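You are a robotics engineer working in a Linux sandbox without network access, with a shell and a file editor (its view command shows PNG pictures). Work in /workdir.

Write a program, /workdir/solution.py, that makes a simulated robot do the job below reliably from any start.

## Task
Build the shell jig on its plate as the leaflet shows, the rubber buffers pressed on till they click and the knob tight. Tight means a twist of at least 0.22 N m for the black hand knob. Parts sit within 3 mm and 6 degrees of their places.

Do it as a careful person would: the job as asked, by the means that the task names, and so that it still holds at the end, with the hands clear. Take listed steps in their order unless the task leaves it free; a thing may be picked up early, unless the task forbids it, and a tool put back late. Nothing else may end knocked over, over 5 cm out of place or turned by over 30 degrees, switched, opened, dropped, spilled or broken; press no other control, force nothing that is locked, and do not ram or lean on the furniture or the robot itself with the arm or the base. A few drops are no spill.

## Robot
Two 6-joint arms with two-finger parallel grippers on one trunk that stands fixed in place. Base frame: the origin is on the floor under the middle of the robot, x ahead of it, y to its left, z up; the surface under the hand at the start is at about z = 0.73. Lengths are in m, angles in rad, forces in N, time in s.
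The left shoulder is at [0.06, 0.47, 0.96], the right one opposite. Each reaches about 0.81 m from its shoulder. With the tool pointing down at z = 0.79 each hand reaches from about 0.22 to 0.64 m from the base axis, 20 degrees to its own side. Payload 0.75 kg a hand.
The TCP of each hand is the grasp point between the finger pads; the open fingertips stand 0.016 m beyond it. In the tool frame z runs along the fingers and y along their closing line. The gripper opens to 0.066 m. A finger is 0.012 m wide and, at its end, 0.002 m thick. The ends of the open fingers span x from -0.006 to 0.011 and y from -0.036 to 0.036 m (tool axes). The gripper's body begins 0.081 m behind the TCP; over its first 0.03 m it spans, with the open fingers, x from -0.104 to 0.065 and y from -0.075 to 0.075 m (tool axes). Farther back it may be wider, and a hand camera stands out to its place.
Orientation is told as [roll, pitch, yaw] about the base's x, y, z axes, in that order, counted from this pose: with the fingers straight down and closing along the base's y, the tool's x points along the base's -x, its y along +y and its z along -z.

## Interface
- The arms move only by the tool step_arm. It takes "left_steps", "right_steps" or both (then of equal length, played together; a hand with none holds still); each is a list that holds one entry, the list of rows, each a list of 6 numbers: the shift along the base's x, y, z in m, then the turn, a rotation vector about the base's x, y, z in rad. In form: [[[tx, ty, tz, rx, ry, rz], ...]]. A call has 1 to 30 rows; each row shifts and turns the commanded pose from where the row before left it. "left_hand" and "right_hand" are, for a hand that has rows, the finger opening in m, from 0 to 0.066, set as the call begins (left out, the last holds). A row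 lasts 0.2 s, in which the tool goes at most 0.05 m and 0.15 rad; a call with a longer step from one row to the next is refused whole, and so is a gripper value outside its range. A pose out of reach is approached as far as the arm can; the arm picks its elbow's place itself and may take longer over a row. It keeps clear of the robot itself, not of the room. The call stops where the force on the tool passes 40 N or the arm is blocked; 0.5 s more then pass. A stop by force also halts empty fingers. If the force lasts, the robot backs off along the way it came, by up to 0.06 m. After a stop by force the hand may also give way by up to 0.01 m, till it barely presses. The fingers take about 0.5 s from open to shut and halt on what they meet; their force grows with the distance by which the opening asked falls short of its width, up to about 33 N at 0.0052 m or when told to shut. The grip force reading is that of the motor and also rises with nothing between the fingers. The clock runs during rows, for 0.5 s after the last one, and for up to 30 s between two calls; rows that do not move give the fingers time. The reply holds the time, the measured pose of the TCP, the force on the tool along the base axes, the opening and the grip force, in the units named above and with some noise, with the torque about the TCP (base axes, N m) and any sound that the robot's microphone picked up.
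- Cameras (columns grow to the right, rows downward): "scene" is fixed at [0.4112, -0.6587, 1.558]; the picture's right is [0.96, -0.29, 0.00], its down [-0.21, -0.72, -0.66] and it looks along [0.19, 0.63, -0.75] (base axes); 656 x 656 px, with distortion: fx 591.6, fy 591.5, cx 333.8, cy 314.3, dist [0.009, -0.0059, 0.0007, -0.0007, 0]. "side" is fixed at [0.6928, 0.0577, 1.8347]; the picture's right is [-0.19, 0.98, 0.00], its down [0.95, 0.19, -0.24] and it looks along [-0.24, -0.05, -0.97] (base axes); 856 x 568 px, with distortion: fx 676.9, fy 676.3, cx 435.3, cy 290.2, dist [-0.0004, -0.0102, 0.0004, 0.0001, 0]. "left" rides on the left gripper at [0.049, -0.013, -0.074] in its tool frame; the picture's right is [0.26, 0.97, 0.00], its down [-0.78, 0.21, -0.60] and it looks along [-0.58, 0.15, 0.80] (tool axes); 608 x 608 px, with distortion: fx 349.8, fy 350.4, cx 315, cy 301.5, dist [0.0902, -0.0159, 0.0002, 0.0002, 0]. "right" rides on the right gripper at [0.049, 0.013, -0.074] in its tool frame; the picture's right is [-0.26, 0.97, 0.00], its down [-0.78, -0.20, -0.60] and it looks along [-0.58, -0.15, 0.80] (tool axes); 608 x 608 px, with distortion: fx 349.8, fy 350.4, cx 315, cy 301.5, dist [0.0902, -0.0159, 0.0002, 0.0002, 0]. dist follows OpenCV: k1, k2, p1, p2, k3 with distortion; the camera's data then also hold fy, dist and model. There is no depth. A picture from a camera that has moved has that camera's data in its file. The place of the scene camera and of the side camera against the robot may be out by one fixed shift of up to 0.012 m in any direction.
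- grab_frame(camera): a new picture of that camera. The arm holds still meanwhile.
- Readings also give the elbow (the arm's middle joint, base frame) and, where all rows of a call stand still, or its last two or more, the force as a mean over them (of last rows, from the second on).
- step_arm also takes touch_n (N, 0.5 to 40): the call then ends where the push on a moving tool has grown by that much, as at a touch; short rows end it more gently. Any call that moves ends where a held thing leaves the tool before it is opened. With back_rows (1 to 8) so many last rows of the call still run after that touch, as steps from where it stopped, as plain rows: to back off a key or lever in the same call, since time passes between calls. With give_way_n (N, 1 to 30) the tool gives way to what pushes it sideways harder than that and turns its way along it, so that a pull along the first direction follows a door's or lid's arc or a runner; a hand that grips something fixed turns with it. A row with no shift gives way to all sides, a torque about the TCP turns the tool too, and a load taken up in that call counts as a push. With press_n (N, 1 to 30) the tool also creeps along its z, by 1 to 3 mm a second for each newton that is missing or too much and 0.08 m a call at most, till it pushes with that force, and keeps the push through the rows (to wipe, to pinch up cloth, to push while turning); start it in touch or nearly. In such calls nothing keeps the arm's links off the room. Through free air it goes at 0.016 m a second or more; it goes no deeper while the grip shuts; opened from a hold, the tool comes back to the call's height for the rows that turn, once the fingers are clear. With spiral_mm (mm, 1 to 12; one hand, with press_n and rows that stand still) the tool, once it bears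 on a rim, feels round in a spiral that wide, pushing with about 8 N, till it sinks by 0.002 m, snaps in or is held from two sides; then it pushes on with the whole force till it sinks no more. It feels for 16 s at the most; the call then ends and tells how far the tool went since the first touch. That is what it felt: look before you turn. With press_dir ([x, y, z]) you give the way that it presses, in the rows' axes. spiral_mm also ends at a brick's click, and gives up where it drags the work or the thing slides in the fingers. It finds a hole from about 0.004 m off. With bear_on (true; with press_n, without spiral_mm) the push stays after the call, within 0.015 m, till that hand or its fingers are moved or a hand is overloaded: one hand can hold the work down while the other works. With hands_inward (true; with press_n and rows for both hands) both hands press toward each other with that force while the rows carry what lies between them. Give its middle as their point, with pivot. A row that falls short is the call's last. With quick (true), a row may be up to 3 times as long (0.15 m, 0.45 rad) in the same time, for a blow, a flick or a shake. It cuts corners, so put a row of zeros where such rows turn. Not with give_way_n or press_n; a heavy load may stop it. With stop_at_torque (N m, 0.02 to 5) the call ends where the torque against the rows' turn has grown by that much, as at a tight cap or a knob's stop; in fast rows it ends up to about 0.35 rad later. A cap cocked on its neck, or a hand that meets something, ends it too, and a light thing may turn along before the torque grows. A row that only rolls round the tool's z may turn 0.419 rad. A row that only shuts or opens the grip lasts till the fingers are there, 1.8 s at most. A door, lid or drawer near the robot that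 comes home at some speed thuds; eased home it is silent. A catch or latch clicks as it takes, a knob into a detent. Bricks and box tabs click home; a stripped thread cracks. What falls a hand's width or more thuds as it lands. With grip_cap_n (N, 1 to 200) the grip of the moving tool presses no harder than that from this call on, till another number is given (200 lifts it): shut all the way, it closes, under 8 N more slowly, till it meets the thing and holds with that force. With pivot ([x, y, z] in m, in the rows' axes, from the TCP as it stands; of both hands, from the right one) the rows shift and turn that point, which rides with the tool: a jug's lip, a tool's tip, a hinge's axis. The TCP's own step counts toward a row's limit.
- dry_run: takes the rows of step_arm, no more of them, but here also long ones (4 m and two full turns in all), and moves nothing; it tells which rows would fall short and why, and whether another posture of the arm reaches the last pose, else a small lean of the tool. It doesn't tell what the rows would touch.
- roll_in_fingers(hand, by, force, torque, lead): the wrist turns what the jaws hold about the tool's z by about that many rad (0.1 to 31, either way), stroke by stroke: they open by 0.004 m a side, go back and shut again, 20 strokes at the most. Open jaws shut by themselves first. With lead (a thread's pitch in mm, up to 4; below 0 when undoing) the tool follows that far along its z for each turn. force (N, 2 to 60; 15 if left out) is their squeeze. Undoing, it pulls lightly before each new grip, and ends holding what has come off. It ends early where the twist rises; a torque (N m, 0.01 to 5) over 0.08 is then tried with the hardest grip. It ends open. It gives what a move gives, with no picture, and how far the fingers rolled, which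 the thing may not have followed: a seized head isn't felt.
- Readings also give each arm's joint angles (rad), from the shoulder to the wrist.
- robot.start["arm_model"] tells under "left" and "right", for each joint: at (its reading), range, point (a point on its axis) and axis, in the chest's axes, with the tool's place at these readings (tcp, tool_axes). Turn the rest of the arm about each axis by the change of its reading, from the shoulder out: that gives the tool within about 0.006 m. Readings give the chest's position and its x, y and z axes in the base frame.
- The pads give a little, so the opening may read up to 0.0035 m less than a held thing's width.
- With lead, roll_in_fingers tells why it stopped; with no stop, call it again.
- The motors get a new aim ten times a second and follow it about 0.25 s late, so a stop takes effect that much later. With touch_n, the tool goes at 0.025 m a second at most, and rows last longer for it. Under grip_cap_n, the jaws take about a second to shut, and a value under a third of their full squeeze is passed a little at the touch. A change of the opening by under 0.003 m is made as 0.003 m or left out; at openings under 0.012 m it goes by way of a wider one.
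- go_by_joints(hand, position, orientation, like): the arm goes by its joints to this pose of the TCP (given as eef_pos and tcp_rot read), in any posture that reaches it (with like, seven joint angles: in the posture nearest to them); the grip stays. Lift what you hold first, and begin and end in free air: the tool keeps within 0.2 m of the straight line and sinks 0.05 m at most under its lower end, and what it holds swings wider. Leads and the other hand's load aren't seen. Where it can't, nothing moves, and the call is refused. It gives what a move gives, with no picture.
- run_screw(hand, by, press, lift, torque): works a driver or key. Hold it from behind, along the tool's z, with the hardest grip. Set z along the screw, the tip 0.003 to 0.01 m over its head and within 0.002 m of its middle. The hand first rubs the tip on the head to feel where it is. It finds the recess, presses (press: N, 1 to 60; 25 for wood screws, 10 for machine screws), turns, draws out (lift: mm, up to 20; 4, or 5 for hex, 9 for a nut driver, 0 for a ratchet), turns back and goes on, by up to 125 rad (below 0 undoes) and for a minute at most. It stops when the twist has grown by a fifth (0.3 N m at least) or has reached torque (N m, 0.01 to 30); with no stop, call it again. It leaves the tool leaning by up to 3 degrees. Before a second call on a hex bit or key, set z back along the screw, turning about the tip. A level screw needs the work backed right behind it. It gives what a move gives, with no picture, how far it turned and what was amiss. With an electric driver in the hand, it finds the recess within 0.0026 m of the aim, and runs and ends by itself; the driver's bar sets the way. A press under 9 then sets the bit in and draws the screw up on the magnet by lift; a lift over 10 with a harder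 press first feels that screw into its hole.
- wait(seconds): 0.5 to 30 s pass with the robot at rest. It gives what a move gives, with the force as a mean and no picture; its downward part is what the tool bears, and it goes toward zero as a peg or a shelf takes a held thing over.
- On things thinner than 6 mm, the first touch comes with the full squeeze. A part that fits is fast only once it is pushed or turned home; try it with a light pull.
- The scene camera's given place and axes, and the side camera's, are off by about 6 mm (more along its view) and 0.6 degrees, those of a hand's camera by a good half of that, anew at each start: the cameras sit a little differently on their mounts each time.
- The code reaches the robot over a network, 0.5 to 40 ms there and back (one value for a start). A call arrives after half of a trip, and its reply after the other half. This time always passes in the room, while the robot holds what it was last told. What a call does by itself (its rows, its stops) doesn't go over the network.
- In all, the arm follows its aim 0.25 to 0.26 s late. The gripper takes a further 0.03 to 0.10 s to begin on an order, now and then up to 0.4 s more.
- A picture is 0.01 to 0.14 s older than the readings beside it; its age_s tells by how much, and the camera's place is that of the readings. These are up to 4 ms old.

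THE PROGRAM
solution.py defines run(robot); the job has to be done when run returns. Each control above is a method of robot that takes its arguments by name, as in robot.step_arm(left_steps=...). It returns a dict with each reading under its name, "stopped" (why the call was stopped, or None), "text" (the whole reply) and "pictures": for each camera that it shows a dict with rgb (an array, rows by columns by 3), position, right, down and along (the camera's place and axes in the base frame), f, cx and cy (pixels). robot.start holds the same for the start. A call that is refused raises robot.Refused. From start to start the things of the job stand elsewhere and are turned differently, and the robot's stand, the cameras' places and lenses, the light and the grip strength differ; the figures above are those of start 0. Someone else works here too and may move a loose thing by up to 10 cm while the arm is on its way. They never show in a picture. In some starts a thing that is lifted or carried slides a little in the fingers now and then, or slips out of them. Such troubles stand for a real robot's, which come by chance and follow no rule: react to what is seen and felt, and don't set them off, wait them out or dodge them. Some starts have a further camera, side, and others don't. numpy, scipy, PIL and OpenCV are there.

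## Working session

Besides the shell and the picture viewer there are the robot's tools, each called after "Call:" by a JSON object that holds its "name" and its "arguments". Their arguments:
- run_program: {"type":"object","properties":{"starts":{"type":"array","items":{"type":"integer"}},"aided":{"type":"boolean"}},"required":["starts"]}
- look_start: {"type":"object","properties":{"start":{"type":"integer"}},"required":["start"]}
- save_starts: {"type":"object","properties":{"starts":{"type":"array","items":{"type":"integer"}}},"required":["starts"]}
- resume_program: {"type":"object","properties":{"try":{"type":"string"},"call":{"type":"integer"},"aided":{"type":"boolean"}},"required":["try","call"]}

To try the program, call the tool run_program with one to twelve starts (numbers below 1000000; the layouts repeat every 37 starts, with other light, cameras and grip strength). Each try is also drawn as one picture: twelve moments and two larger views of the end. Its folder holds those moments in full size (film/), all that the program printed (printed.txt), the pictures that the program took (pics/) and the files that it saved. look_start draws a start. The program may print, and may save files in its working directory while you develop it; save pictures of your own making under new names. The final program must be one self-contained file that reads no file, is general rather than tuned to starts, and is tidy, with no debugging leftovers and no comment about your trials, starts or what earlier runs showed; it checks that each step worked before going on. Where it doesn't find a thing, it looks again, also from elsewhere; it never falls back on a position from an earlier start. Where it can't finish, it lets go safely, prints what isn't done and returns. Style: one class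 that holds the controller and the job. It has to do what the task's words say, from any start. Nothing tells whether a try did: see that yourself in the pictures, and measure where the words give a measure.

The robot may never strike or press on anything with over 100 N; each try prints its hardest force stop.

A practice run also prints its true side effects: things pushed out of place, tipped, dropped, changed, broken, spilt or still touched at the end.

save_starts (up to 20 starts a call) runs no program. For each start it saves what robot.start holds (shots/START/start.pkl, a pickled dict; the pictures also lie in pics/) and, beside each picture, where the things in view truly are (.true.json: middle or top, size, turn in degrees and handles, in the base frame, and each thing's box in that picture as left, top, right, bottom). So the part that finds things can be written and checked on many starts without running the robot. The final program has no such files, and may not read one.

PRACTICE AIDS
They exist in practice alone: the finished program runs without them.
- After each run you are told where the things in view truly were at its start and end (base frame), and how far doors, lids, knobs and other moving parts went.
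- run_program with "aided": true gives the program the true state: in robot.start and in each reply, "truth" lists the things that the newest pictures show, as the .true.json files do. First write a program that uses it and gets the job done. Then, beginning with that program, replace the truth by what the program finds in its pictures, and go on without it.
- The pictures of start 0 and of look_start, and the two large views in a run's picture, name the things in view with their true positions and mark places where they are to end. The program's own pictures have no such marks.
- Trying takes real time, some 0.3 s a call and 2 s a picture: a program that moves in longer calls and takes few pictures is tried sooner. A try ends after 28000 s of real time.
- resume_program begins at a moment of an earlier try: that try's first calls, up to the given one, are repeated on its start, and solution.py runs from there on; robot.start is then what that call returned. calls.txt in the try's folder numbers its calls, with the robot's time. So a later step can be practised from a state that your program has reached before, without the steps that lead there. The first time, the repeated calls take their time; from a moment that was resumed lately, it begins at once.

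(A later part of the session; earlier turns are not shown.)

```bash
cd /workdir && cat src/head.py src/g1_shapes.py src/g2_view.py
```

```text
from types import SimpleNamespace as Record

import cv2
import numpy as np
from scipy import ndimage
from scipy.spatial.transform import Rotation

# ---------------------------------------------------------------- small geometry
EX, EY, EZ = np.eye(3)
STILL = np.eye(4)


def turn(vector):
    """Rotation matrix of a rotation vector."""
    return cv2.Rodrigues(np.asarray(vector, float))[0]


def turn_between(new, old):
    """Rotation vector that takes the axes `old` to the axes `new`."""
    return Rotation.from_matrix(new @ old.T).as_rotvec()


def unit(v):
    return v / np.maximum(np.linalg.norm(v, axis=-1, keepdims=True), 1e-12)


def wrap(angle):
    return (angle + np.pi) % (2 * np.pi) - np.pi


def pose(R=None, p=(0, 0, 0)):
    T = np.eye(4)
    T[:3, 3] = p
    if R is not None:
        T[:3, :3] = R
    return T


def inverse(T):
    return pose(T[:3, :3].T, -T[:3, :3].T @ T[:3, 3])


def apply(T, points):
    return np.asarray(points, float) @ T[:3, :3].T + T[:3, 3]


def nudged(T, twist, about=None):
    """T turned by twist[:3] about a point (its origin by default) and shifted by twist[3:]."""
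    about = T[:3, 3] if about is None else about
    R = turn(twist[:3])
    return pose(R @ T[:3, :3], about + R @ (T[:3, 3] - about) + twist[3:])


def twist_between(new, old):
    return np.r_[turn_between(new[:3, :3], old[:3, :3]), new[:3, 3] - old[:3, 3]]


# ---------------------------------------------------------------- shapes (drawn in mm)
def ring(outline, z):
    return np.c_[np.asarray(outline, float), np.full(len(outline), float(z))]


def circle(r, x=0, y=0, n=32):
    a = np.arange(n) * 2 * np.pi / n
    return np.c_[x + r * np.cos(a), y + r * np.sin(a)]


def oblong(x0, x1, y0, y1, r=0):
    if not r:
        return np.array([(x1, y1), (x0, y1), (x0, y0), (x1, y0)], float)
    a = np.linspace(0, np.pi / 2, 6)
    middles = oblong(x0 + r, x1 - r, y0 + r, y1 - r)
    return np.vstack([m + r * np.c_[np.cos(a + k * np.pi / 2), np.sin(a + k * np.pi / 2)]
                      for k, m in enumerate(middles)])


def slab(outline, z0, z1):
    return [ring(outline, z0), ring(outline, z1)]


def lathe(profile, x=0, y=0):
    return [ring(circle(r, x, y), z) for r, z in profile]


def loft_edges(rings, step):
    """Points on the edges of a surface through rings, with tangents and both faces' normals."""
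    rings = np.array(rings)
    along = np.roll(rings, -1, axis=1) - rings
    across = np.diff(rings, axis=0)
    faces = unit(np.cross(along[:-1] + along[1:], across))
    up = np.tile(EZ, (1, rings.shape[1], 1))
    rising = np.sign(across[:, 0, 2]) if len(rings) > 1 else [-1, 1]
    capped = np.concatenate([-up * rising[0], faces, up * rising[-1]])
    start, span, one, two = (np.concatenate([a.reshape(-1, 3), b.reshape(-1, 3)]) for a, b in (
        (rings, rings[:-1]), (along, across), (capped[:-1], faces), (capped[1:], np.roll(faces, 1, axis=1))))
    length = np.linalg.norm(span, axis=1)
    count = np.floor(length / step + 0.9173).astype(int)
    k = np.repeat(np.arange(len(count)), count)
    share = (np.arange(len(k)) - np.repeat(np.cumsum(count) - count, count) + 0.5) / count[k]
    sharp = ((one * two).sum(1) < 0.9) | (len(rings) == 1)
    return start[k] + share[:, None] * span[k], unit(span[k]), one[k], two[k], sharp[k], length[k] / count[k]


def voxels(lofts, size):
    """The solid that the lofts enclose, as a grid that stays a little inside its surface."""
    points = np.vstack([r for rings in lofts for r in rings])
    low, high = points.min(0) - 2 * size, points.max(0) + 2 * size
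    nx, ny, nz = np.ceil((high - low) / size).astype(int)
    grid = np.zeros((nz, ny, nx), np.uint8)
    for k in range(nz):
        z = low[2] + (k + 0.5) * size
        for rings in lofts:
            for a, b in zip(rings, rings[1:]):
                if (a[0, 2] < z) != (b[0, 2] < z):
                    cut = a + (b - a) * (z - a[0, 2]) / (b[0, 2] - a[0, 2])
                    corners = np.round(((cut[:, :2] - low[:2]) / size - 0.5) * 16).astype(np.int32)
                    grid[k] ^= cv2.fillPoly(np.zeros((ny, nx), np.uint8), [corners], 1, shift=4)
        grid[k] = cv2.erode(grid[k], np.ones((3, 3), np.uint8))
    grid[1:-1] &= grid[2:] & grid[:-2]
    return Record(grid=grid > 0, low=low / 1000, high=high / 1000, size=size / 1000)


def thinned(points, size):
    cells = np.round(points / size).astype(np.int64)
    return points[np.unique(cells @ (1 << 40, 1 << 20, 1), return_index=True)[1]]


def shape(*pieces):
    """Edges, solids and skin of a thing. A piece is (lofts, frame, edge step, voxel size or None)."""
    edges, solids, skin = [], [], []
    for lofts, frame, step, size in pieces:
        R = frame[:3, :3]
        for rings in lofts:
            point, tangent, one, two, sharp, length = loft_edges(rings, step)
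            edges.append((apply(frame, point / 1000), tangent @ R.T, one @ R.T, two @ R.T, sharp, length / 1000))
        if size:
            solid = voxels(lofts, size)
            cells = np.argwhere(solid.grid & ~ndimage.binary_erosion(solid.grid))[:, ::-1]
            solids.append((frame, solid))
            skin.append(apply(frame, solid.low + (cells + 0.5) * solid.size))
    point, tangent, one, two, sharp, length = (np.concatenate(c) for c in zip(*edges))
    return Record(point=point, tangent=tangent, one=one, two=two, sharp=sharp, length=length, solids=solids,
                  skin=thinned(np.vstack([point] + skin), 0.0007), outline=thinned(point, 0.003))
# ---------------------------------------------------------------- pictures
def make_view(picture):
    axes = np.array([picture['right'], picture['down'], picture['along']], float).T
    image = cv2.GaussianBlur(np.asarray(picture['rgb'], np.float32), (0, 0), 0.6)
    return Record(T=pose(Rotation.from_matrix(axes).as_matrix(), picture['position']), image=image,
                  f=np.array([picture['f'], picture.get('fy', picture['f'])]),
                  centre=np.array([picture['cx'], picture['cy']]),
                  dist=np.array(picture.get('dist', np.zeros(5)), float),
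                  hidden=np.zeros(image.shape[:2], bool))


def project(view, points):
    local = (points - view.T[:3, 3]) @ view.T[:3, :3]
    depth = np.maximum(local[:, 2], 1e-3)
    x, y = local[:, 0] / depth, local[:, 1] / depth
    k1, k2, p1, p2 = view.dist[:4]
    r2 = np.minimum(x * x + y * y, 2.5)
    gain = 1 + k1 * r2 + k2 * r2 * r2
    return np.c_[x * gain + 2 * p1 * x * y + p2 * (r2 + 2 * x * x),
                 y * gain + 2 * p2 * x * y + p1 * (r2 + 2 * y * y)] * view.f + view.centre


def rays(view, pixels):
    matrix = np.array([[view.f[0], 0, view.centre[0]], [0, view.f[1], view.centre[1]], [0, 0, 1]])
    flat = cv2.undistortPoints(np.asarray(pixels, float).reshape(-1, 1, 2), matrix, view.dist).reshape(-1, 2)
    return unit(np.c_[flat, np.ones(len(flat))] @ view.T[:3, :3].T)


def on_level(view, pixels, z):
    """Where the rays through the pixels meet the level z."""
    way = rays(view, pixels)
    return view.T[:3, 3] + way * ((z - view.T[2, 3]) / np.minimum(way[:, 2], -1e-3))[:, None]


def in_sight(view, pixels):
    height, width = view.hidden.shape
    inside = ((pixels > 3) & (pixels < (width - 4, height - 4))).all(1)
    u, v = np.clip(pixels + 0.5, 0, (width - 1, height - 1)).astype(int).T
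    return inside & ~view.hidden[v, u]


def covered(eye, points, bodies):
    """Which of the points lie behind one of the bodies, seen from the eye."""
    result = np.zeros(len(points), bool)
    for body in bodies:
        for frame, solid in body.shape.solids:
            into = inverse(body.T @ frame)
            start = apply(into, points)
            way = apply(into, eye) - start
            far = np.linalg.norm(way, axis=1)
            way = way / far[:, None] + 1e-9
            a, b = (solid.low - start) / way, (solid.high - start) / way
            enter = np.maximum(np.minimum(a, b).max(1), 0.0007)
            leave = np.minimum(np.maximum(a, b).min(1), far)
            k = np.nonzero((leave > enter) & ~result)[0]
            if len(k):
                t = enter[k, None] + (leave - enter)[k, None] * np.linspace(0.01, 0.99, 24) ** 1.3
                cell = ((start[k, None] + t[..., None] * way[k, None] - solid.low) / solid.size).astype(int)
                cell = np.clip(cell, 0, np.array(solid.grid.shape[::-1]) - 1)
                result[k] = solid.grid[cell[..., 2], cell[..., 1], cell[..., 0]].any(1)
    return result


def visible_edges(view, body, bodies, spacing=3.0):
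    """Indices of evenly spread edge points of the body that the view should show."""
    s = body.shape
    eye = apply(inverse(body.T), view.T[:3, 3])
    sight = eye - s.point
    one, two = (s.one * sight).sum(1) > 0, (s.two * sight).sum(1) > 0
    k = np.nonzero((one != two) | (s.sharp & one))[0]
    points = apply(body.T, s.point[k])
    pixels = project(view, points)
    keep = in_sight(view, pixels) & ((points - view.T[:3, 3]) @ view.T[:3, 2] > 0.015)
    k, points, pixels = k[keep], points[keep], pixels[keep]
    onward = project(view, points + (s.tangent[k] * s.length[k, None]) @ body.T[:3, :3].T)
    count = np.floor(np.cumsum(np.minimum(np.linalg.norm(onward - pixels, axis=1) / spacing, 1)) + 0.5)
    keep = np.diff(count, prepend=0) > 0
    k, points = k[keep], points[keep]
    return k[~covered(view.T[:3, 3], points, bodies)]


def match_edges(view, points, tangents, sigma):
    """For each edge point: how far off (px) the likeliest edge of the picture runs, how that
    changes as the point moves (px per m), and how far the match can be trusted."""
    pixels = project(view, points)
    along = unit(project(view, points + 1e-4 * tangents) - pixels)
    normal = np.c_[-along[:, 1], along[:, 0]]
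    reach = int(np.ceil(2.5 * sigma))
    offsets = np.arange(-reach - 1.5, reach + 2)
    lines = []
    for side in (-1.5, 0, 1.5):
        at = (pixels[:, None] + side * along[:, None] + offsets[:, None] * normal[:, None]).astype(np.float32)
        lines.append(cv2.remap(view.image, at[..., 0], at[..., 1], cv2.INTER_LINEAR, borderMode=cv2.BORDER_REPLICATE))
    profile = sum(lines) / 3
    step = np.linalg.norm(np.diff(profile, axis=1), axis=2)
    a, b, c = step[:, :-2], step[:, 1:-1], step[:, 2:]
    slant = np.linalg.norm(lines[2] - lines[0], axis=2)
    slant = (slant[:, 1:-2] + slant[:, 2:-1]) / 6
    strength = np.maximum(b - 1.5 * slant, 0) * ((b > a) & (b >= c) & (b > 3.5))
    off = np.arange(-reach, reach + 1) + np.clip(0.5 * (a - c) / np.minimum(a - 2 * b + c, -1e-6), -0.5, 0.5)
    weight = (strength / (strength + 8)) ** 2 * np.exp(-0.5 * (off / sigma) ** 2)
    best = np.arange(len(points)), weight.argmax(1)
    off = off[best]
    trust = weight[best] / (weight.sum(1) + 0.1) * in_sight(view, pixels + off[:, None] * normal)
    slope = np.stack([((project(view, points + 1e-5 * e) - pixels) * normal).sum(1) for e in np.eye(3)], 1) / 1e-5
    return off, slope, trust


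def edge_points(view, movers, bodies, spacing=3.0):
    picks = [(body, visible_edges(view, body, bodies, spacing)) for body in movers]
    return (np.vstack([apply(body.T, body.shape.point[k]) for body, k in picks]),
            np.vstack([body.shape.tangent[k] @ body.T[:3, :3].T for body, k in picks]))


def as_if_moved(view, motion):
    """The view in which things look as if they had made the motion."""
    return Record(**{**vars(view), 'T': inverse(motion) @ view.T})


def align(view, movers, bodies, centre, spread, reach, motion=STILL):
    """The motion that lays the movers' edges on the picture's. `spread` is its covariance beforehand,
    as a twist about `centre`; `reach` is how far (px) edges are sought at first."""
    stiffness = np.linalg.inv(spread)
    coarse = np.geomspace(max(reach, 1.2), 1.2, 2 + int(4 * np.log(max(reach, 1.2))))
    for sigmas in (coarse, (1.2, 0.8, 0.8)):
        points, tangents = edge_points(as_if_moved(view, motion), movers, bodies)
        if len(points) < 8:
            return Record(motion=STILL, spread=spread, score=0.0, count=0)
        for sigma in sigmas:
            off, slope, trust = match_edges(as_if_moved(view, motion), points, tangents, sigma)
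            rows = np.c_[np.cross(points - centre, slope), slope]
            weight = trust / ((2.5 * sigma) ** 2 + (slope ** 2).sum(1) * 0.0005 ** 2)
            known = stiffness + rows.T @ (rows * weight[:, None])
            twist = twist_between(motion @ pose(p=centre), pose(p=centre))
            motion = motion @ nudged(STILL, np.linalg.solve(known, rows.T @ (weight * off) - stiffness @ twist), centre)
    return Record(motion=motion, spread=np.linalg.inv(known), score=trust.mean(), count=len(points))


def edge_maps(view):
    """For twelve directions, how near each pixel is to an edge across that direction."""
    smooth = cv2.GaussianBlur(view.image, (0, 0), 1.0)
    gx, gy = cv2.Sobel(smooth, cv2.CV_32F, 1, 0) / 8, cv2.Sobel(smooth, cv2.CV_32F, 0, 1) / 8
    maps = []
    for a in np.arange(12) * np.pi / 12:
        across = np.linalg.norm(gx * np.cos(a) + gy * np.sin(a), axis=2)
        edge = np.maximum(across - 2 * np.linalg.norm(gy * np.cos(a) - gx * np.sin(a), axis=2), 0)
        edge = cv2.dilate(edge / (edge + 4) * ~view.hidden, np.ones((5, 5)))
        maps.append(np.pad(cv2.GaussianBlur(edge, (0, 0), 2.5), 1))
    return np.array(maps)


def search(view, movers, bodies, centre, spread, tries):
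    """Like `align`, for a motion that may be large: the likeliest of many are followed up."""
    points, tangents = edge_points(view, movers, bodies, 12)
    along = project(view, points + 1e-4 * tangents) - project(view, points)
    direction = np.round(np.arctan2(along[:, 0], -along[:, 1]) * 12 / np.pi).astype(int) % 12
    twists = np.random.default_rng(0).multivariate_normal(np.zeros(6), 1.5 * spread, tries)
    maps, scores = edge_maps(view), []
    for some in np.array_split(twists, tries // 500):
        moved = (points - centre) @ Rotation.from_rotvec(some[:, :3]).as_matrix().transpose(0, 2, 1)
        pixels = project(view, (moved + centre + some[:, None, 3:]).reshape(-1, 3)).reshape(len(some), -1, 2)
        u, v = np.clip(pixels + 1.5, 0, np.array(maps.shape[:0:-1]) - 1).astype(int).transpose(2, 0, 1)
        scores.append(maps[direction, v, u].sum(1))
    fits = [align(view, movers, bodies, centre, spread, 7, nudged(STILL, twists[k], centre))
            for k in np.argsort(-np.concatenate(scores))[:6]]
    return max(fits, key=lambda fit: fit.score ** 2 * fit.count)
```

```bash
cd /workdir && cat src/g3_arm.py src/g4_things.py src/g5_const.py
```

```text
# ---------------------------------------------------------------- the arms
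SHOULDER = {'left': np.array([0.06, 0.47, 0.96]), 'right': np.array([0.06, -0.47, 0.96])}
MIRROR = {'left': np.array([-1, 1, 1, -1, 1, -1]), 'right': np.ones(6)}
AXES = np.array([EZ, EY, EY, EZ, EY, EZ])
LINKS = np.array([(0, 0, 0), (0, 0, 0), (0.0595, 0, 0.3), (0, 0, 0.3), (0, 0, 0), (0, 0, 0)])
UPPER_ARM, FOREARM, WRIST_TO_TCP = np.linalg.norm(LINKS[2]), LINKS[3, 2], 0.1997

# What is unknown of an arm: where its joints read zero, how they sag, where its base and its hand sit,
# and a small rest that changes from move to move.
ZERO, SAG, BASE, TOOL, REST = np.s_[:6], np.s_[6:12], np.s_[12:15], np.s_[15:21], np.s_[21:27]
ERROR_SPREAD = np.r_[0.025, 0.02, 0.02, [0.05] * 3, 0, [0.002] * 2, [0.008] * 3, [0.012] * 3, [0.008] * 3, [0.001] * 3,
                     [0.001] * 3, [0.0005] * 3]


def chain(side, q):
    """The TCP's pose, and each joint's axis and place, at the joint angles q."""
    R, p, axes, places = np.eye(3), SHOULDER[side], [], []
    for angle, axis, link in zip(q, AXES, LINKS):
        p = p + R @ link
        R = R @ turn(axis * angle)
        axes.append(R @ axis)
        places.append(p)
    return pose(R, p + WRIST_TO_TCP * R[:, 2]), np.array(axes), np.array(places)


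def joints_for(side, T):
    """Joint angles that bring the TCP to T, or as near as the stretched arm gets."""
    x, y, z = T[:3, 3] - WRIST_TO_TCP * T[:3, 2] - SHOULDER[side]
    far = (x * x + y * y + z * z - UPPER_ARM ** 2 - FOREARM ** 2) / (2 * UPPER_ARM * FOREARM)
    bend, kink = np.arccos(np.clip(far, -1, 1)), np.arctan2(LINKS[2, 0], LINKS[2, 2])
    waist = np.arctan2(y, x)
    lift = np.arctan2(np.hypot(x, y), z) - np.arctan2(FOREARM * np.sin(bend), UPPER_ARM + FOREARM * np.cos(bend))
    R = (turn(EZ * waist) @ turn(EY * (lift + bend))).T @ T[:3, :3]
    return np.array([waist, lift - kink, bend + kink, np.arctan2(R[1, 2], R[0, 2]),
                     np.arccos(np.clip(R[2, 2], -1, 1)), np.arctan2(R[2, 1], -R[2, 0])])


def torques(side, q, point, force):
    """The joint torques that push with a force at a point."""
    _, axes, places = chain(side, q)
    return np.cross(axes, point - places) @ force


def weight_torques(side, q, load=0.0):
    """The joint torques that carry the arm and a load (kg) in its hand."""
    T, axes, places = chain(side, q)
    masses = ((places[1:3].mean(0), 0.8, 2), (places[2:4].mean(0), 0.75, 3),
              (apply(T, (-0.025, 0, -0.11)), 0.75, 6), (apply(T, (0, 0, 0.05)), load, 6))
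    return sum(9.81 * mass * np.cross(axes, at - places)[:, 2] * (np.arange(6) < borne_by)
               for at, mass, borne_by in masses)


def true_hand(side, q, error, load=0.0):
    """Where the hand truly is when the joints read q."""
    T = chain(side, q + error[ZERO] - error[SAG] * weight_torques(side, q, load))[0]
    T = T @ nudged(np.eye(4), error[TOOL] + error[REST])
    return pose(T[:3, :3], T[:3, 3] + error[BASE])


def joints_to_read(side, T, error, load=0.0):
    """What the joints read when the hand truly is at T."""
    T = pose(T[:3, :3], T[:3, 3] - error[BASE]) @ inverse(nudged(np.eye(4), error[TOOL] + error[REST]))
    q = joints_for(side, T) - error[ZERO]
    return q + error[SAG] * weight_torques(side, q, load)


def error_slopes(side, q, error, load, about):
    """How the hand turns about a point and shifts with each of the arm's errors."""
    T, axes, places = chain(side, q + error[ZERO])
    about = about - error[BASE]
    joints = np.c_[axes, np.cross(axes, about - places)]
    own = T[:3, :3].T
    tool = np.r_[np.c_[own, np.cross(own, about - T[:3, 3])], np.c_[0 * own, own]]
    return np.r_[joints, -joints * weight_torques(side, q, load)[:, None], np.eye(6)[3:], tool, tool].T


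LOWEST = np.array([-1.9, -1.6, 0.36, -2.7, 0.3, -2.85])
HIGHEST = np.array([1.9, 1.15, 2.75, 2.7, 2.05, 2.85])
ENCODER_STEP = 0.00153
STIFFNESS = np.array([45, 125, 100, 20, 55, 15])
# A joint trails its aim by friction and by a share of the weight that it carries (rad, rad per N m).
FRICTION = np.array([0.003, 0.004, 0.02, 0.006, 0.008, 0.006])
LOAD_FRICTION = np.array([0, 0.002, 0.002, 0, 0, 0])
DROOP = np.array([0, 0.0023, 0.002, 0, 0, 0])


def usual_lag(side, q, way, load):
    carried = weight_torques(side, q, load)
    return way * (FRICTION + LOAD_FRICTION * np.abs(carried)) + DROOP * carried


def tool_axes(heading, lean, roll=0.0):
    """Fingers down, leaning toward a heading, and rolled about their length."""
    return turn(EZ * heading) @ turn(-EY * lean) @ np.diag([-1.0, 1, -1]) @ turn(EZ * roll)


def heading_to(side, point):
    return np.arctan2(*(point - SHOULDER[side])[1::-1])


def shifted(T, by):
    return pose(T[:3, :3], T[:3, 3] + by)


def between(start, end, step):
    """Poses along the straight way from start (left out) to end."""
    twist = twist_between(end, start)
    count = int(np.ceil(max(np.linalg.norm(twist[3:]), 0.2 * np.linalg.norm(twist[:3]), 1e-9) / step))
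    return [nudged(start, twist * k / count) for k in range(1, count + 1)]
# ---------------------------------------------------------------- the kit (mm)
# The board's frame lies on the mat under the middle of the jig; a part's lies in the middle of its foot.
MAT, MAT_THICK = (-176.5, 138.5, -404.5, 405), 12
PLATE, PLATE_TOP = (-100, 100, -203.3, 170.2), 14.7
BLOCK, BLOCK_TOP = (84.9, 124.7, -375.2, -245.5), 11.7
POST_Y, STUD_Y, PIN_Y, STUD_HIGH = 148.2, -158.3, -186.3, 41.3
SLOT_X, RIB_Y, PEG_X = 24, 62, 56
SHELF = {'low rib': 72.1, 'tall rib': 94.9}
RACK = ('low rib', 'tall rib', 'low rib', 'long rib', 'long rib')
RACK_X, RACK_Y, RACK_PITCH = -10, 216, 43
SHELL = (98, 125, 135)
UPRIGHT = pose(turn(EX * np.pi / 2))


def bore(r, x, y, top, bottom, chamfer=1.2):
    return lathe([(r + chamfer, top), (r, top - chamfer), (r, bottom)], x, y)


def board_shape():
    plate = [slab(oblong(*PLATE, 8), 0, PLATE_TOP), bore(5.2, 0, POST_Y, PLATE_TOP, 4),
             bore(4.2, 0, PIN_Y, PLATE_TOP, 4)]
    for x in (-SLOT_X, SLOT_X):
        plate.append([ring(oblong(x - 6.4 - wider, x + 6.4 + wider, -60.6 - wider, 60.6 + wider), PLATE_TOP - deep)
                      for wider, deep in ((1.2, 0), (0, 1.2), (0, 10.7))])
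    block = [slab(oblong(*BLOCK, 3), 0, BLOCK_TOP), bore(5.2, 104, -270.8, BLOCK_TOP, 2, 0.1),
             bore(4.2, 104, -345.1, BLOCK_TOP, 2, 0.1)]
    stud = [lathe([(3.9, PLATE_TOP), (3.9, PLATE_TOP + STUD_HIGH - 1), (2.9, PLATE_TOP + STUD_HIGH)], 0, STUD_Y)]
    cheeks = [slab(oblong(-12, 12, -3.2, 3.2) + (RACK_X + x, RACK_Y + RACK_PITCH * k + y), 0, 21.5)
              for k in range(len(RACK)) for x in (-45, 45) for y in (-10.2, 10.2)]
    printed = [[ring(oblong(-88.9, -71, -187.9, -112.9), PLATE_TOP)], [ring(oblong(MAT[0], -162.3, -75.4, 75.4), 0)],
               [ring(oblong(*MAT), 0)]]
    return shape((plate, STILL, 1.5, 0.7), (block, STILL, 1.5, 0.7), (stud, STILL, 1.5, 0.5),
                 (cheeks, STILL, 2, 0.8), (printed, STILL, 2, None))


def arc(wide, high, x0, x1, n):
    t = np.linspace(np.arccos(x0 / wide), np.arccos(x1 / wide), n)
    return np.c_[wide * np.cos(t), high * np.sin(t)]


def rib_piece(half):
    return [slab(np.vstack([half, half[::-1] * (-1, 1)]), -6, 6)], UPRIGHT, 2, 0.6


def long_rib_shape():
    wide, high = np.array(SHELL[1:]) * np.sqrt(1 - (SLOT_X / SHELL[0]) ** 2)
    slot, floor, chamfer = 6.3, 54.6, 3

    def lip(x, lower=0.0):
        return x, high * np.sqrt(1 - (x / wide) ** 2) - chamfer - lower

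    return shape(rib_piece(np.vstack([
        [(60, -10), (60, 0)], arc(wide, high, wide, RIB_Y + slot + chamfer, 16),
        [lip(RIB_Y + slot, 1.5), (RIB_Y + slot, floor), (RIB_Y - slot, floor), lip(RIB_Y - slot)],
        arc(wide, high, RIB_Y - slot - chamfer, slot + chamfer, 8), [lip(slot), (slot, floor)]])))


def cross_rib_shape(kind, y):
    wide, high = np.array(SHELL[::2]) * np.sqrt(1 - (y / SHELL[1]) ** 2)
    shelf, slot, wall = SHELF[kind], 6.5, 43
    half = np.vstack([[(SLOT_X - slot, 0), (SLOT_X - slot, 55.8), (SLOT_X + slot, 55.8), (SLOT_X + slot, 0)],
                      arc(wide, high, wide, wide * np.sqrt(1 - (shelf / high) ** 2), 12), [(wall, shelf)],
                      arc(wide, high, wall, 3, 9)])
    pegs = [lathe([(3.8, shelf), (3.8, shelf + 9), (2.8, shelf + 10)], x) for x in (-PEG_X, PEG_X)]
    return shape(rib_piece(half), (pegs, STILL, 1.5, 0.5))


def star(inset):
    a = np.arange(60) * np.pi / 30
    r = np.interp(np.abs(wrap(5 * a)), np.linspace(0, np.pi, 7), (19.7, 19.6, 19.2, 18.4, 17.5, 17.1, 16.9)) - inset
    return np.c_[r * np.cos(a), r * np.sin(a)]


def kit_shapes():
    def small(*lofts):
        return shape((lofts, STILL, 1, 0.4))

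    return {
        'board': board_shape(),
        'long rib': long_rib_shape(),
        'tall rib': cross_rib_shape('tall rib', 0),
        'low rib': cross_rib_shape('low rib', RIB_Y),
        'buffer': small(lathe([(4, 10), (4, 0.5), (4.5, 0), (10, 0), (10, 14), (7, 17)])),
        'post': small(lathe([(4, 0), (5, 1), (5, 10), (10, 10), (10, 38), (8, 40)])),
        'pin': small(lathe([(3, 0), (4, 1), (4, 10), (7, 10), (7, 28), (4, 28), (4, 37), (3, 38)])),
        'sleeve': small(lathe([(9, 0), (9, 18)]), lathe([(5.4, 18), (4.4, 17), (4.4, 1), (5.4, 0)])),
        'strap': small(slab(oblong(-36.5, 36.5, -13, 13, 3), 0, 12),
                       bore(4.4, 3.5, 0, 12, 0), bore(4.4, -24.6, 0, 12, 0)),
        'knob': small(lathe([(8.2, 0), (8.2, 9.3)]), [ring(star(0), 9.3), ring(star(0), 21.3), ring(star(2.7), 24)]),
    }


# ---------------------------------------------------------------- the hand (mm, tool frame)
OPEN = 0.066
# Cuts through a finger: z, x from and to, and y from and to, counted outward from its pad.
FINGER = ((17, -2.3, 7.7, 0, 1.75), (-30, -18.7, 17.2, 4.35, 22), (-47, -23, 23, 6, 23.5), (-51.5, -24, 32, 6.5, 22),
          (-68, -16, 22, 5.5, 29))


def finger_rings(sign):
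    return [ring(oblong(x0, x1, *sorted((sign * y0, sign * y1))), z) for z, x0, x1, y0, y1 in FINGER[::-1]]


def fingertips_shape(gap):
    """The outlines of both fingers' ends, by which a hand's camera finds how it sits."""
    tips = shape(*(([finger_rings(sign)[-2:]], pose(p=sign * gap / 2 * EY), 0.6, None) for sign in (-1, 1)))
    tips.sharp[:] = False
    at_root = tips.point[:, 2] < (FINGER[1][0] + 0.5) / 1000
    tips.one[at_root] = tips.two[at_root]
    return tips


def skin_points(rings, step):
    """Points all over a surface through rings."""
    levels = [a + (b - a) * t for a, b in zip(rings, rings[1:])
              for t in np.linspace(0, 1, 2 + int(abs(b[0, 2] - a[0, 2]) / step))]
    return thinned(np.vstack([loft_edges([level], step)[0] for level in levels]), step) / 1000


FINGER_SKIN = np.vstack([skin_points(finger_rings(1)[-2:], 2.5), skin_points(finger_rings(1)[:-1], 5)])
PALM_SKIN = np.vstack([skin_points(slab(oblong(-40, 40, -60, 60), -111, -72), 9),
                       skin_points(slab(oblong(-104, -40, -25, 25), -150, -81), 9),
                       skin_points(slab(oblong(40, 56, -22, 22), -90, -70), 6),
                       skin_points(slab(circle(45), -240, -111), 14)])


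def hand_skin(gap):
    finger = FINGER_SKIN + gap / 2 * EY
    return np.vstack([finger, finger * (1, -1, 1), PALM_SKIN])


def finger_mask(view, hand, gap):
    """Which pixels of a hand's own camera its fingers fill."""
    mask = np.zeros(view.hidden.shape, np.uint8)
    for sign in (-1, 1):
        rings = finger_rings(sign)
        for piece in zip(rings, rings[1:]):
            points = apply(hand, loft_edges(piece, 2)[0] / 1000 + sign * gap / 2 * EY)
            local = apply(inverse(view.T), points)
            pixels = project(view, points[local[:, 2] > 0.4 * np.linalg.norm(local, axis=1)])
            if len(pixels) > 2:
                cv2.fillConvexPoly(mask, cv2.convexHull(np.round(pixels).astype(np.int32)), 1)
    return cv2.dilate(mask, np.ones((7, 7), np.uint8)) > 0


PAD = np.array([0.0027, 0, 0.012])
# The height map: its corner and size in the board's frame, how far the hands may go ahead and to the
# left, and the margins that it tells apart (mm).
MAP_CORNER, MAP_SIZE, BOUNDS = (-420, -680), (700, 1330), (240, 600)
MARGINS = (0, 1, 2, 3, 5, 8, 12, 16)
TABLE_TOP, TRUNK_FRONT, TRUNK_TOP = 0.73, 0.185, 0.835
```

```bash
cd /workdir && cat src/c1_motion.py src/c2_room.py src/c3_look.py
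```

```text
class JigBuilder:
    """Drives the two arms and builds the shell jig."""

    def __init__(self, robot):
        self.robot = robot
        self.reading = robot.start
        self.shapes = kit_shapes()
        self.bodies = []
        self.board = None
        self.ground = None
        self.map = None
        self.sounds = ''
        self.arms = [Record(side=side, error=np.zeros(len(ERROR_SPREAD)), spread=np.diag(ERROR_SPREAD ** 2 + 1e-14),
                            q=None, aim=None, gap=OPEN, mount=None, lag=np.zeros((2, 6)), way=np.zeros(6),
                            held=None, grip=None, load=0.0) for side in SHOULDER]
        self.left, self.right = self.arms
        self.read(robot.start)

    # ------------------------------------------------------------ moving
    def read(self, reply):
        self.reading = reply
        for arm in self.arms:
            q = np.array(reply[arm.side + '_joint angles'])[[0, 1, 3, 4, 5, 6]] * MIRROR[arm.side]
            if arm.q is not None:
                kept = np.exp(-np.sqrt(np.abs(q - arm.q).sum() / 0.1))
                arm.error[REST] *= kept
                arm.spread[REST] *= kept
                arm.spread[:, REST] *= kept
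                arm.spread[REST, REST] += np.diag(ERROR_SPREAD[REST] ** 2) * (1 - kept ** 2)
            arm.q, arm.gap = q, reply[arm.side + '_finger_gap']
            if arm.held:
                arm.held.T = self.hand(arm) @ arm.grip

    def hand(self, arm, q=None):
        return true_hand(arm.side, arm.q if q is None else q, arm.error, arm.load)

    def joints(self, arm, T):
        return joints_to_read(arm.side, T, arm.error, arm.load)

    def reaches(self, arm, T):
        q = self.joints(arm, T)
        return bool(((q > LOWEST) & (q < HIGHEST)).all())

    def pose_read(self, arm):
        R = Rotation.from_euler('xyz', self.reading[arm.side + '_tcp_rot']).as_matrix()
        return pose(R @ tool_axes(0, 0), self.reading[arm.side + '_eef_pos'])

    def send(self, arm, aims, pause=1, opening=None, **options):
        """Command the poses `aims` one after the other. False if the robot stopped on the way."""
        rows = []
        for aim in aims:
            twist = twist_between(aim, arm.aim)
            count = int(max(np.linalg.norm(twist[:3]) / 0.145, np.linalg.norm(twist[3:]) / 0.048)) + 1
            rows += [(np.roll(twist, 3) / count).tolist()] * count
            arm.aim = aim
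        rows += [[0.0] * 6] * pause
        if opening is not None:
            options[arm.side + '_hand'] = float(np.clip(opening, 0, OPEN))
        for k in range(0, len(rows), 30):
            self.read(self.robot.step_arm(**{arm.side + '_steps': [rows[k:k + 30]]}, **options))
            self.sounds += self.reading['text']
            if self.reading['stopped']:
                arm.aim = self.pose_read(arm)
                return False
        return True

    def drive(self, arm, path, push=None, learn=True, **options):
        """Bring the joints through the readings `path`, leading each by what it is going to trail.
        `push` are joint torques to be put on at the end."""
        q, aim, aims = arm.q, joints_for(arm.side, arm.aim), []
        moved = np.zeros(6, bool)
        for goal in path:
            moves = np.abs(goal - q) > 0.55 * ENCODER_STEP
            arm.way = np.where(moves, np.sign(goal - q), arm.way)
            lag = usual_lag(arm.side, goal, arm.way, arm.load) + np.where(arm.way > 0, *arm.lag)
            aim, q, moved = np.where(moves, goal + lag, aim), np.where(moves, goal, q), moved | moves
            aims.append(chain(arm.side, aim)[0])
        if push is not None:
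            aims += [chain(arm.side, aim + share * push / STIFFNESS)[0] for share in np.linspace(0.2, 1, 5)]
        done = self.send(arm, aims, **options)
        if done and learn and push is None:
            arm.lag += np.clip(q - arm.q, -0.02, 0.02) * moved * [arm.way > 0, arm.way < 0]
        return done

    def settle(self, arm, T, point=None, within=0.0005, tries=6, learn=True):
        """Creep till a point of the hand (the fingertips, if none is given) is where it is at pose T."""
        point = PAD if point is None else point
        for _ in range(tries):
            off = apply(T, point) - apply(self.hand(arm), point)
            turned = turn_between(T[:3, :3], self.hand(arm)[:3, :3])
            if np.linalg.norm(off * (1, 1, 0.5)) < within and np.linalg.norm(turned) < 16 * within:
                return True
            if not self.drive(arm, [self.coarse_steps(arm, T, point)], learn=learn):
                return False
        return False

    def coarse_steps(self, arm, T, point):
        """Joint readings for pose T: the big joints go by whole encoder steps, the wrist makes up the rest."""
        exact = self.joints(arm, T)
        q = exact.copy()
        steps = np.round((exact - arm.q)[:3] / ENCODER_STEP)
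        q[:3] = arm.q[:3] + ENCODER_STEP * steps * (np.abs(steps) > 1)
        _, axes, places = chain(arm.side, exact)
        shifts = np.cross(axes, apply(T, point) - arm.error[BASE] - places).T * np.array([[1], [1], [0.3]])
        effect = np.r_[shifts, 0.04 * axes.T]
        q[3:] -= np.linalg.lstsq(effect[:, 3:], effect[:, :3] @ (q - exact)[:3], rcond=None)[0]
        return q

    def glide(self, arm, T, step=0.008, **options):
        """Move the hand straight to T."""
        return self.drive(arm, [self.joints(arm, via) for via in between(self.hand(arm), T, step)], **options)

    def swing(self, arm, start, end):
        """Joint readings on the plain way between two postures."""
        count = int(np.ceil(np.abs((end - start) * (1.4, 1.4, 1, 0.8, 0.8, 0.6)).max() / 0.06 + 1e-9))
        return [start + (end - start) * k / count for k in range(1, count + 1)]

    def set_fingers(self, arm, opening, **options):
        self.send(arm, [], pause=4, opening=opening, **options)

    def park_pose(self, arm):
        return pose(tool_axes(0, 0), SHOULDER[arm.side] * (1, 0.95, 1) + (0.25, 0, 0.08))

    def start_arms(self):
        """Take both arms aside, to poses that are then known to be the commanded ones."""
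        for arm in self.arms:
            arm.aim = self.park_pose(arm)
            like = np.insert(joints_for(arm.side, arm.aim) * MIRROR[arm.side], 2, 0)
            self.read(self.robot.go_by_joints(hand=arm.side, position=arm.aim[:3, 3].tolist(),
                                              orientation=[0, 0, 0], like=like.tolist()))

    # ------------------------------------------------------------ keeping clear
    def cells(self, points):
        """Cells of the height map under the points, and the points' heights over the mat (mm)."""
        local = apply(inverse(self.board.T), points) * 1000
        i, j = np.clip(local[:, :2] - MAP_CORNER + 0.5, 0, np.array(MAP_SIZE) - 1).astype(int).T
        return i, j, local[:, 2]

    def chart_ground(self):
        """The height map of what never moves: table, board, the robot's trunk and the bounds of the work place."""
        x, y = np.indices(MAP_SIZE) + np.reshape(MAP_CORNER, (2, 1, 1))
        ahead, aside, _ = apply(self.board.T, np.stack([x, y, 0 * x], -1) / 1000).transpose(2, 0, 1)
        self.ground = np.full(MAP_SIZE, -MAT_THICK, np.float32)
        self.ground[(x > MAT[0]) & (x < MAT[1]) & (y > MAT[2]) & (y < MAT[3])] = 0
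        self.ground[ahead < TRUNK_FRONT] = (TRUNK_TOP - self.board.T[2, 3]) * 1000
        arm_bases = np.hypot(ahead - SHOULDER['left'][0], np.abs(aside) - SHOULDER['left'][1]) < 0.09
        self.ground[arm_bases | (x > BOUNDS[0]) | (y > BOUNDS[1])] = 260
        self.mark(self.ground, self.board)

    def mark(self, height, body):
        i, j, z = self.cells(apply(body.T, body.shape.skin))
        np.maximum.at(height, (i, j), z.astype(np.float32))

    def chart(self, without=None):
        """Make the height maps of all that stands on the table, widened by each of the margins."""
        height = self.ground.copy()
        for body in self.bodies:
            if not any(body is other for other in (without, self.board, self.left.held, self.right.held)):
                self.mark(height, body)
        layers = []
        for r in range(MARGINS[-1] + 1):
            if r in MARGINS:
                layers.append(height + np.float32(0.6 * r))
            height = cv2.dilate(height, cv2.getStructuringElement(cv2.MORPH_RECT if r % 2 else cv2.MORPH_CROSS, (3, 3)))
        self.map = cv2.merge(layers)

    def room(self, points):
        """The widest margin (mm) that all of the points keep; -1 if one is inside something."""
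        i, j, z = self.cells(points)
        return ((-1,) + MARGINS)[int((z[:, None] > self.map[i, j]).all(0).sum())]

    def moving_skin(self, arm, gap=None):
        skin = hand_skin(arm.gap if gap is None else gap)
        return np.vstack([skin, apply(arm.grip, arm.held.shape.outline)]) if arm.held else skin

    def raised(self, arm, T, height):
        """T lifted to a height, and drawn toward the shoulder as far as the arm's reach asks."""
        T = shifted(T, EZ * max(height - T[2, 3], 0))
        outward = unit((T[:3, 3] - WRIST_TO_TCP * T[:3, 2] - SHOULDER[arm.side]) * (1, 1, 0))
        for _ in range(20):
            if self.joints(arm, T)[2] > LOWEST[2] + 0.1:
                break
            T = shifted(T, -0.01 * outward)
        return T

    def route(self, arm, T):
        """Joint readings along a clear way to T: the plain one, or one that goes over the top."""
        skin, here = self.moving_skin(arm), self.hand(arm)
        ends = [(end, self.room(apply(end, skin))) for end in (here, T)]
        for height in (None, 0.06, 0.1, 0.14, 0.18, 0.22, 0.26, 0.3, 0.34):
            stops = [] if height is None else [self.raised(arm, end, self.board.T[2, 3] + height) for end in (here, T)]
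            if not all(self.reaches(arm, stop) for stop in stops):
                continue
            if stops:
                path = [self.joints(arm, via) for via in between(here, stops[0], 0.02)]
                path += path[-1:] + self.swing(arm, path[-1], self.joints(arm, stops[1]))
                path += path[-1:] + [self.joints(arm, via) for via in between(stops[1], T, 0.02)]
            else:
                path = self.swing(arm, arm.q, self.joints(arm, T))
            checks = np.array([arm.q] + path)
            hands = (self.hand(arm, q) for q in np.vstack([checks[1:], (checks[1:] + checks[:-1]) / 2]))
            if all(self.room(apply(hand, skin)) >= min([MARGINS[-2]] + [
                    kept - 2 + 100 * np.linalg.norm(twist_between(hand, end) * (0.2, 0.2, 0.2, 1, 1, 1))
                    for end, kept in ends]) for hand in hands):
                return path
        return None

    def travel(self, arm, T):
        """Take the hand to T through free air, with the other arm out of the way."""
        other = self.right if arm is self.left else self.left
        for mover, goal in ((other, self.park_pose(other)), (arm, T)):
            if mover is other and np.linalg.norm(self.hand(other)[:3, 3] - goal[:3, 3]) < 0.05:
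                continue
            self.chart()
            path = self.route(mover, goal)
            if path is None:
                raise RuntimeError('no clear way for the %s arm' % mover.side)
            if not self.drive(mover, path, pause=2):
                raise RuntimeError('the %s arm was stopped on its way' % mover.side)

    # ------------------------------------------------------------ looking
    def picture(self, camera):
        return make_view(self.robot.grab_frame(camera=camera)['pictures'][camera])

    def add(self, kind, T, **more):
        body = Record(kind=kind, shape=self.shapes[kind], T=T, **{'fixed': False, 'placed': False, **more})
        self.bodies.append(body)
        return body

    def landmarks(self):
        return [body for body in self.bodies if body.fixed]

    def find_mount(self, arm):
        """Find how a hand's camera sits, from the outline of the open fingers in its picture."""
        view = make_view(self.robot.start['pictures'][arm.side])
        view.T = inverse(self.pose_read(arm)) @ view.T
        tips = [Record(shape=fingertips_shape(arm.gap), T=STILL)]
        fit = search(view, tips, [], view.T[:3, 3], np.diag([0.005] * 3 + [0.003] * 3) ** 2, 2000)
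        arm.mount = inverse(fit.motion) @ view.T
        return fit.score

    def lay_out(self, T):
        """Put the board, with the ribs in their rack, at T."""
        self.bodies = []
        self.board = self.add('board', T, fixed=True)
        for k, kind in enumerate(RACK):
            place = np.array([RACK_X, RACK_Y + RACK_PITCH * k, 10 * (kind == 'long rib')]) / 1000
            self.add(kind, T @ pose(p=place), fixed=True)

    def find_board(self, view):
        """Seek the board all over the table in front of the robot."""
        self.lay_out(pose(p=(0.48, 0.05, TABLE_TOP + MAT_THICK / 1000)))
        centre = self.board.T[:3, 3]
        fit = search(view, self.bodies, self.bodies, centre, np.diag([0.008, 0.008, 0.04, 0.07, 0.07, 0.008]) ** 2, 30000)
        T = fit.motion @ self.board.T
        self.lay_out(pose(turn(EZ * np.arctan2(T[1, 0], T[0, 0])), (*T[:2, 3], centre[2])))
        self.chart_ground()
        return fit.score

    def look_fixed(self, camera):
        """A picture from a fixed camera, its place put right by the jig's edges."""
        view = self.picture(camera)
        fit = align(view, self.landmarks(), self.bodies, view.T[:3, 3], np.eye(6) * 0.012 ** 2, 8)
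        view.T = inverse(fit.motion) @ view.T
        return view

    def look(self, arm):
        """A picture from a hand's camera. The jig's edges in it tell where the hand truly is."""
        view = self.picture(arm.side)
        view.T = self.hand(arm) @ arm.mount
        view.hidden = finger_mask(view, self.hand(arm), arm.gap)
        eye = view.T[:3, 3]
        slopes = error_slopes(arm.side, arm.q, arm.error, arm.load, eye)
        spread = slopes @ arm.spread @ slopes.T
        doubt = view.f[0] * np.sqrt(np.trace(spread[:3, :3]) + np.trace(spread[3:, 3:]) / 0.15 ** 2)
        if doubt > 10:
            fit = search(view, self.landmarks(), self.bodies, eye, spread, 6000)
        else:
            fit = align(view, self.landmarks(), self.bodies, eye, spread, max(doubt, 3))
        view.score = fit.score if fit.count > 40 else 0.0
        if view.score > 0.35:
            view.T = inverse(fit.motion) @ view.T
            gain = arm.spread @ slopes.T @ np.linalg.inv(spread)
            for _ in range(4):
                arm.error += gain @ twist_between(view.T, self.hand(arm) @ arm.mount)
            arm.spread -= gain @ (spread - fit.spread) @ gain.T
            if arm.held:
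                arm.held.T = self.hand(arm) @ arm.grip
        return view

    def viewpoint(self, arm, target, distance, swivel=0.0, lean=0.0):
        """A reachable, clear pose in which the hand's camera sees the target past the fingertips."""
        self.chart()
        spot = arm.mount[:3, 3] + distance * unit(np.array([0.008, 0, 0.017]) - arm.mount[:3, 3])
        for more in np.arange(0, 1, 0.05):
            R = tool_axes(heading_to(arm.side, target) + swivel, lean + more)
            T = pose(R, target - R @ spot)
            if self.reaches(arm, T) and self.room(apply(T, self.moving_skin(arm))) >= MARGINS[-2]:
                return T
        return None

    def calibrate(self, arm):
        """Show the plate to a hand's camera from several sides, to learn the arm's errors."""
        inward = -np.sign(SHOULDER[arm.side][1])
        good = 0
        for distance, swivel, lean in ((0.36, 0, 0), (0.3, -0.6, 0.15), (0.28, 0.5, -0.15), (0.26, -0.2, 0.4),
                                       (0.34, -0.3, 0.2), (0.32, 0.3, 0.1)):
            T = self.viewpoint(arm, apply(self.board.T, (-0.02, -0.03 - 0.04 * inward, 0)), distance, swivel * inward, lean)
            if T is not None and good < 3:
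                self.travel(arm, T)
                good += self.look(arm).score > 0.45
        if good < 3:
            raise RuntimeError("the %s hand's camera does not make out the plate" % arm.side)
```

```bash
cd /workdir && cat harness.py dev.py build.py e1.py
```

```text
import pickle,time,traceback,copy
np.set_printoptions(linewidth=200,suppress=True)
class Spy:
    def __init__(s,r): s.r=r; s.start=r.start; s.Refused=r.Refused; s.n=0; s.np=0; s.log=[]; s.truth=r.start.get('truth'); s.t0=time.time(); s.tr=0
    def __getattr__(s,name):
        f=getattr(s.r,name)
        def g(**k):
            t=time.time(); x=f(**k); s.tr+=time.time()-t; s.n+=1
            if name=='grab_frame': s.np+=1; s.pic=x['pictures'][k['camera']]
            if x.get('truth'): s.truth=x['truth']
            s.log.append((name,k,{a:b for a,b in x.items() if a!='pictures'}))
            if x.get('stopped'): print('   STOPPED',s.n,x['stopped'])
            for l in x.get('text','').split('\n'):
                if 'sound' in l.lower() or 'microphone' in l.lower(): print('   SOUND',s.n,l)
            return x
        return g
def mm(v): return (np.array(v)*1000).round(1)
def light(b):
    return Record(**{k:(v.copy() if isinstance(v,np.ndarray) else v) for k,v in vars(b).items() if k!='shape'})
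class Dev(JigBuilder):
    def __init__(s,robot):
        super().__init__(Spy(robot)); s.views=[]; s.drives=[]
    def p(s,*a): print('[%d %.0fs]'%(s.robot.n,time.time()-s.robot.t0),*a,flush=True)
    def picture(s,camera):
        v=super().picture(camera); v.n=len(s.views); v.cam=camera; v.call=s.robot.n; s.flush(); s.views.append(v)
        cv2.imwrite('im%03d.png'%v.n,s.robot.pic['rgb'][...,::-1]); return v
    def flush(s):
        if s.views and not hasattr(s.views[-1],'bodies'): s.note(s.views[-1])
    def note(s,v):
        v.bodies=[light(b) for b in s.bodies]
        for a in s.arms:
            if a.side==v.cam and a.mount is not None: v.hand=s.hand(a); v.gap=a.gap; v.q=a.q.copy(); v.load=a.load; v.mount=a.mount
    def look(s,arm):
        T=s.hand(arm); v=super().look(arm); d=twist_between(s.hand(arm),T); s.p('look',arm.side,'im',v.n,'score %.2f'%v.score,'corr',mm(d)); return v
    def send(s,arm,*a,**k):
        s.flush(); return super().send(arm,*a,**k)
    def drive(s,arm,path,**k):
        q0=arm.q.copy(); r=super().drive(arm,path,**k)
        s.drives.append(Record(side=arm.side,n=s.robot.n,q0=q0,goal=path[-1],q=arm.q.copy(),aim=joints_for(arm.side,arm.aim),way=arm.way.copy(),load=arm.load,k=k,rows=len(path),F=s.reading[arm.side+'_contact_force'],M=s.reading[arm.side+'_moment'])); return r
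    def dump(s):
        s.flush()
        pickle.dump(dict(views=[{k:x for k,x in vars(v).items() if k not in('image','hidden')} for v in s.views],drives=s.drives,log=s.robot.log,errors=[a.error for a in s.arms]),open('dev.pkl','wb'))
        print('real %.0f s, of it robot %.0f s, calls %d, pictures %d, sim %.0f s'%(time.time()-s.robot.t0,s.robot.tr,s.robot.n,s.robot.np,s.reading['time_s']))
    def checkpoint(s,name):
        st={k:v for k,v in vars(s).items() if k not in('robot','shapes','map','views','drives','reading')}
        sh=[b.shape for b in s.bodies]
        for b in s.bodies: b.shape=None
        pickle.dump(st,open('ck_%s.pkl'%name,'wb'))
        for b,x in zip(s.bodies,sh): b.shape=x
        s.p('CHECKPOINT',name)
    def restore(s,data):
        vars(s).update(pickle.loads(data))
        for b in s.bodies: b.shape=s.shapes[b.kind]
        s.read(s.robot.start)
def run(robot):
    b=Dev(robot)
    try: main(b)
    except Exception: traceback.print_exc(file=__import__('sys').stdout)
    b.dump()
import pickle,glob,time,sys
import build
exec(build.core())
from lib0 import save,tile,pk,load,truth
np.set_printoptions(linewidth=200,suppress=True)
def mm(v): return (np.array(v)*1000).round(1)
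def readq(r,h): return np.array(r[h+'_joint angles'])[[0,1,3,4,5,6]]*MIRROR[h]
def zoom(v,c,half,n=400,S=None,up=None,only=None):
    "virtual camera from the same eye looking at c; half = half width (m) at c"
    z=unit(c-v.T[:3,3]); u=EZ if up is None else np.array(up,float); x=unit(np.cross(z,u)); y=np.cross(z,x)
    g=(np.arange(n)+0.5-n/2)/(n/2)*half; P=c+g[None,:,None]*x+g[:,None,None]*y
    uv=project(v,P.reshape(-1,3)).reshape(n,n,2).astype(np.float32)
    im=np.clip(cv2.remap(v.image,uv[...,0],uv[...,1],cv2.INTER_CUBIC),0,255).astype(np.uint8)
    d=np.linalg.norm(c-v.T[:3,3])
    for b in only or S or []:
        k=visible_edges(v,b,S,2); Q=apply(b.T,b.shape.point[k])-v.T[:3,3]
        for q in Q:
            u=np.array([q@x,q@y])/(q@z)*d/half*n/2+n/2-0.5
            if abs(u-n/2).max()<n/2: cv2.circle(im,tuple((u*16).astype(int)),14,(255,0,0),-1,cv2.LINE_AA,4)
    return im
def label(im,t):
    im=np.ascontiguousarray(im); cv2.putText(im,str(t),(3,14),0,0.5,(0,0,255),1); return im
_K={}
def shapes():
    if not _K: _K.update(kit_shapes())
    return _K
def rundir(r): return sorted(glob.glob('/workdir/runs/%03d_*'%r))[0] if isinstance(r,int) else r
def getview(r,n,D=None):
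    d=rundir(r); D=D or pk(d+'/dev.pkl'); v=Record(**D['views'][n])
    v.rgb=cv2.imread(d+'/im%03d.png'%n)[...,::-1].copy(); v.image=cv2.GaussianBlur(v.rgb.astype(np.float32),(0,0),0.6); v.hidden=np.zeros(v.image.shape[:2],bool)
    if hasattr(v,'hand'): v.hidden=finger_mask(v,v.T@inverse(v.mount),v.gap)
    for b in v.bodies: b.shape=shapes()[b.kind]
    return v
def overlay(v,S=None,sc=1):
    S=S or v.bodies; im=cv2.resize(np.clip(v.image,0,255).astype(np.uint8),None,fx=sc,fy=sc,interpolation=cv2.INTER_CUBIC)
    for b in S:
        k=visible_edges(v,b,S,4)
        if not len(k): continue
        P=apply(b.T,b.shape.point[k]); off,_,tr=match_edges(v,P,b.shape.tangent[k]@b.T[:3,:3].T,1)
        for u,t in zip(project(v,P),tr): cv2.circle(im,tuple((((u+0.5)*sc-0.5)*16).astype(int)),14,(0,90,255) if t>0.3 else (255,0,0),-1,cv2.LINE_AA,4)
    return label(im[::-1,::-1].copy() if getattr(v,'cam','') in SHOULDER else im,getattr(v,'n',''))
#!/usr/bin/env python3
import sys,glob,os
os.chdir('/workdir')
def core(): return ''.join(open(f).read() for f in ['src/head.py']+sorted(glob.glob('src/g*.py'))+sorted(glob.glob('src/c*.py')))
if __name__=='__main__':
    s=core()
    if len(sys.argv)>1: s+='\n\n'+open('harness.py').read()+'\n'+open(sys.argv[1]).read()
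    else: s+=open('src/tail.py').read()
    open('solution.py','w').write(s); compile(s,'solution.py','exec'); print(len(s.splitlines()),'lines')
def main(b):
    for a in b.arms: b.p('mount',b.find_mount(a))
    b.start_arms(); print(b.reading['text'])
    b.p('board',b.find_board(b.picture('scene')),b.board.T[:3,3])
    for a in b.arms: b.calibrate(a); b.p(mm(a.error))
    b.checkpoint('cal')
    rng=np.random.default_rng(1)
    for a in b.arms[::-1]:
        for k in range(7):
            while True:
                p=apply(b.board.T,[rng.uniform(-0.15,0.06),rng.uniform(-0.08,0.1) if a is b.left else rng.uniform(-0.35,0),rng.uniform(0.1,0.18)])
                T=pose(tool_axes(heading_to(a.side,p)+rng.uniform(-0.7,0.7),rng.uniform(0,0.6)),p); b.chart()
                if b.reaches(a,T) and b.joints(a,T)[2]>0.5 and b.room(apply(T,hand_skin(OPEN)))>=16: break
            b.travel(a,T); b.p('arrived',mm(twist_between(b.hand(a),T)),'q',a.q.round(2))
            for d in([0,0,0],rng.normal(0,0.002,3),rng.normal(0,0.002,3),[0,0,-0.02]):
                T=shifted(T,np.array(d)); n=b.robot.n; ok=b.settle(a,T); b.p('  settle',ok,b.robot.n-n,mm(twist_between(b.hand(a),T)),mm(a.lag).round().ravel())
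            if k%2: b.look(a)
    # photos of the right gripper
    L,R=b.arms; b.travel(L,b.park_pose(L))
    c=np.array([0.36,-0.1,1.06])
    A=turn(EZ*-1.25)@turn(-EY*1.0)@np.diag([-1.,1,-1]); spot=L.mount[:3,3]+0.27*unit(np.array([0.008,0,0.017])-L.mount[:3,3])
    TL=pose(A,c-A@spot); print(b.reaches(L,TL),b.joints(L,TL))
    b.drive(L,b.swing(L,L.q,b.joints(L,TL)),pause=2)
    for yaw,g in((0.3,0.02),(0.3+1.57,0.02),(0.3+1.57,0.066),(0.3-1.57,0.02)):
        T=pose(tool_axes(yaw,0),c-[0,0,0.06]); b.drive(R,b.swing(R,R.q,b.joints(R,T)),pause=3,opening=g)
        v=b.picture('left'); v.T=b.hand(L)@L.mount; v.other=b.hand(R); v.ogap=R.gap
```

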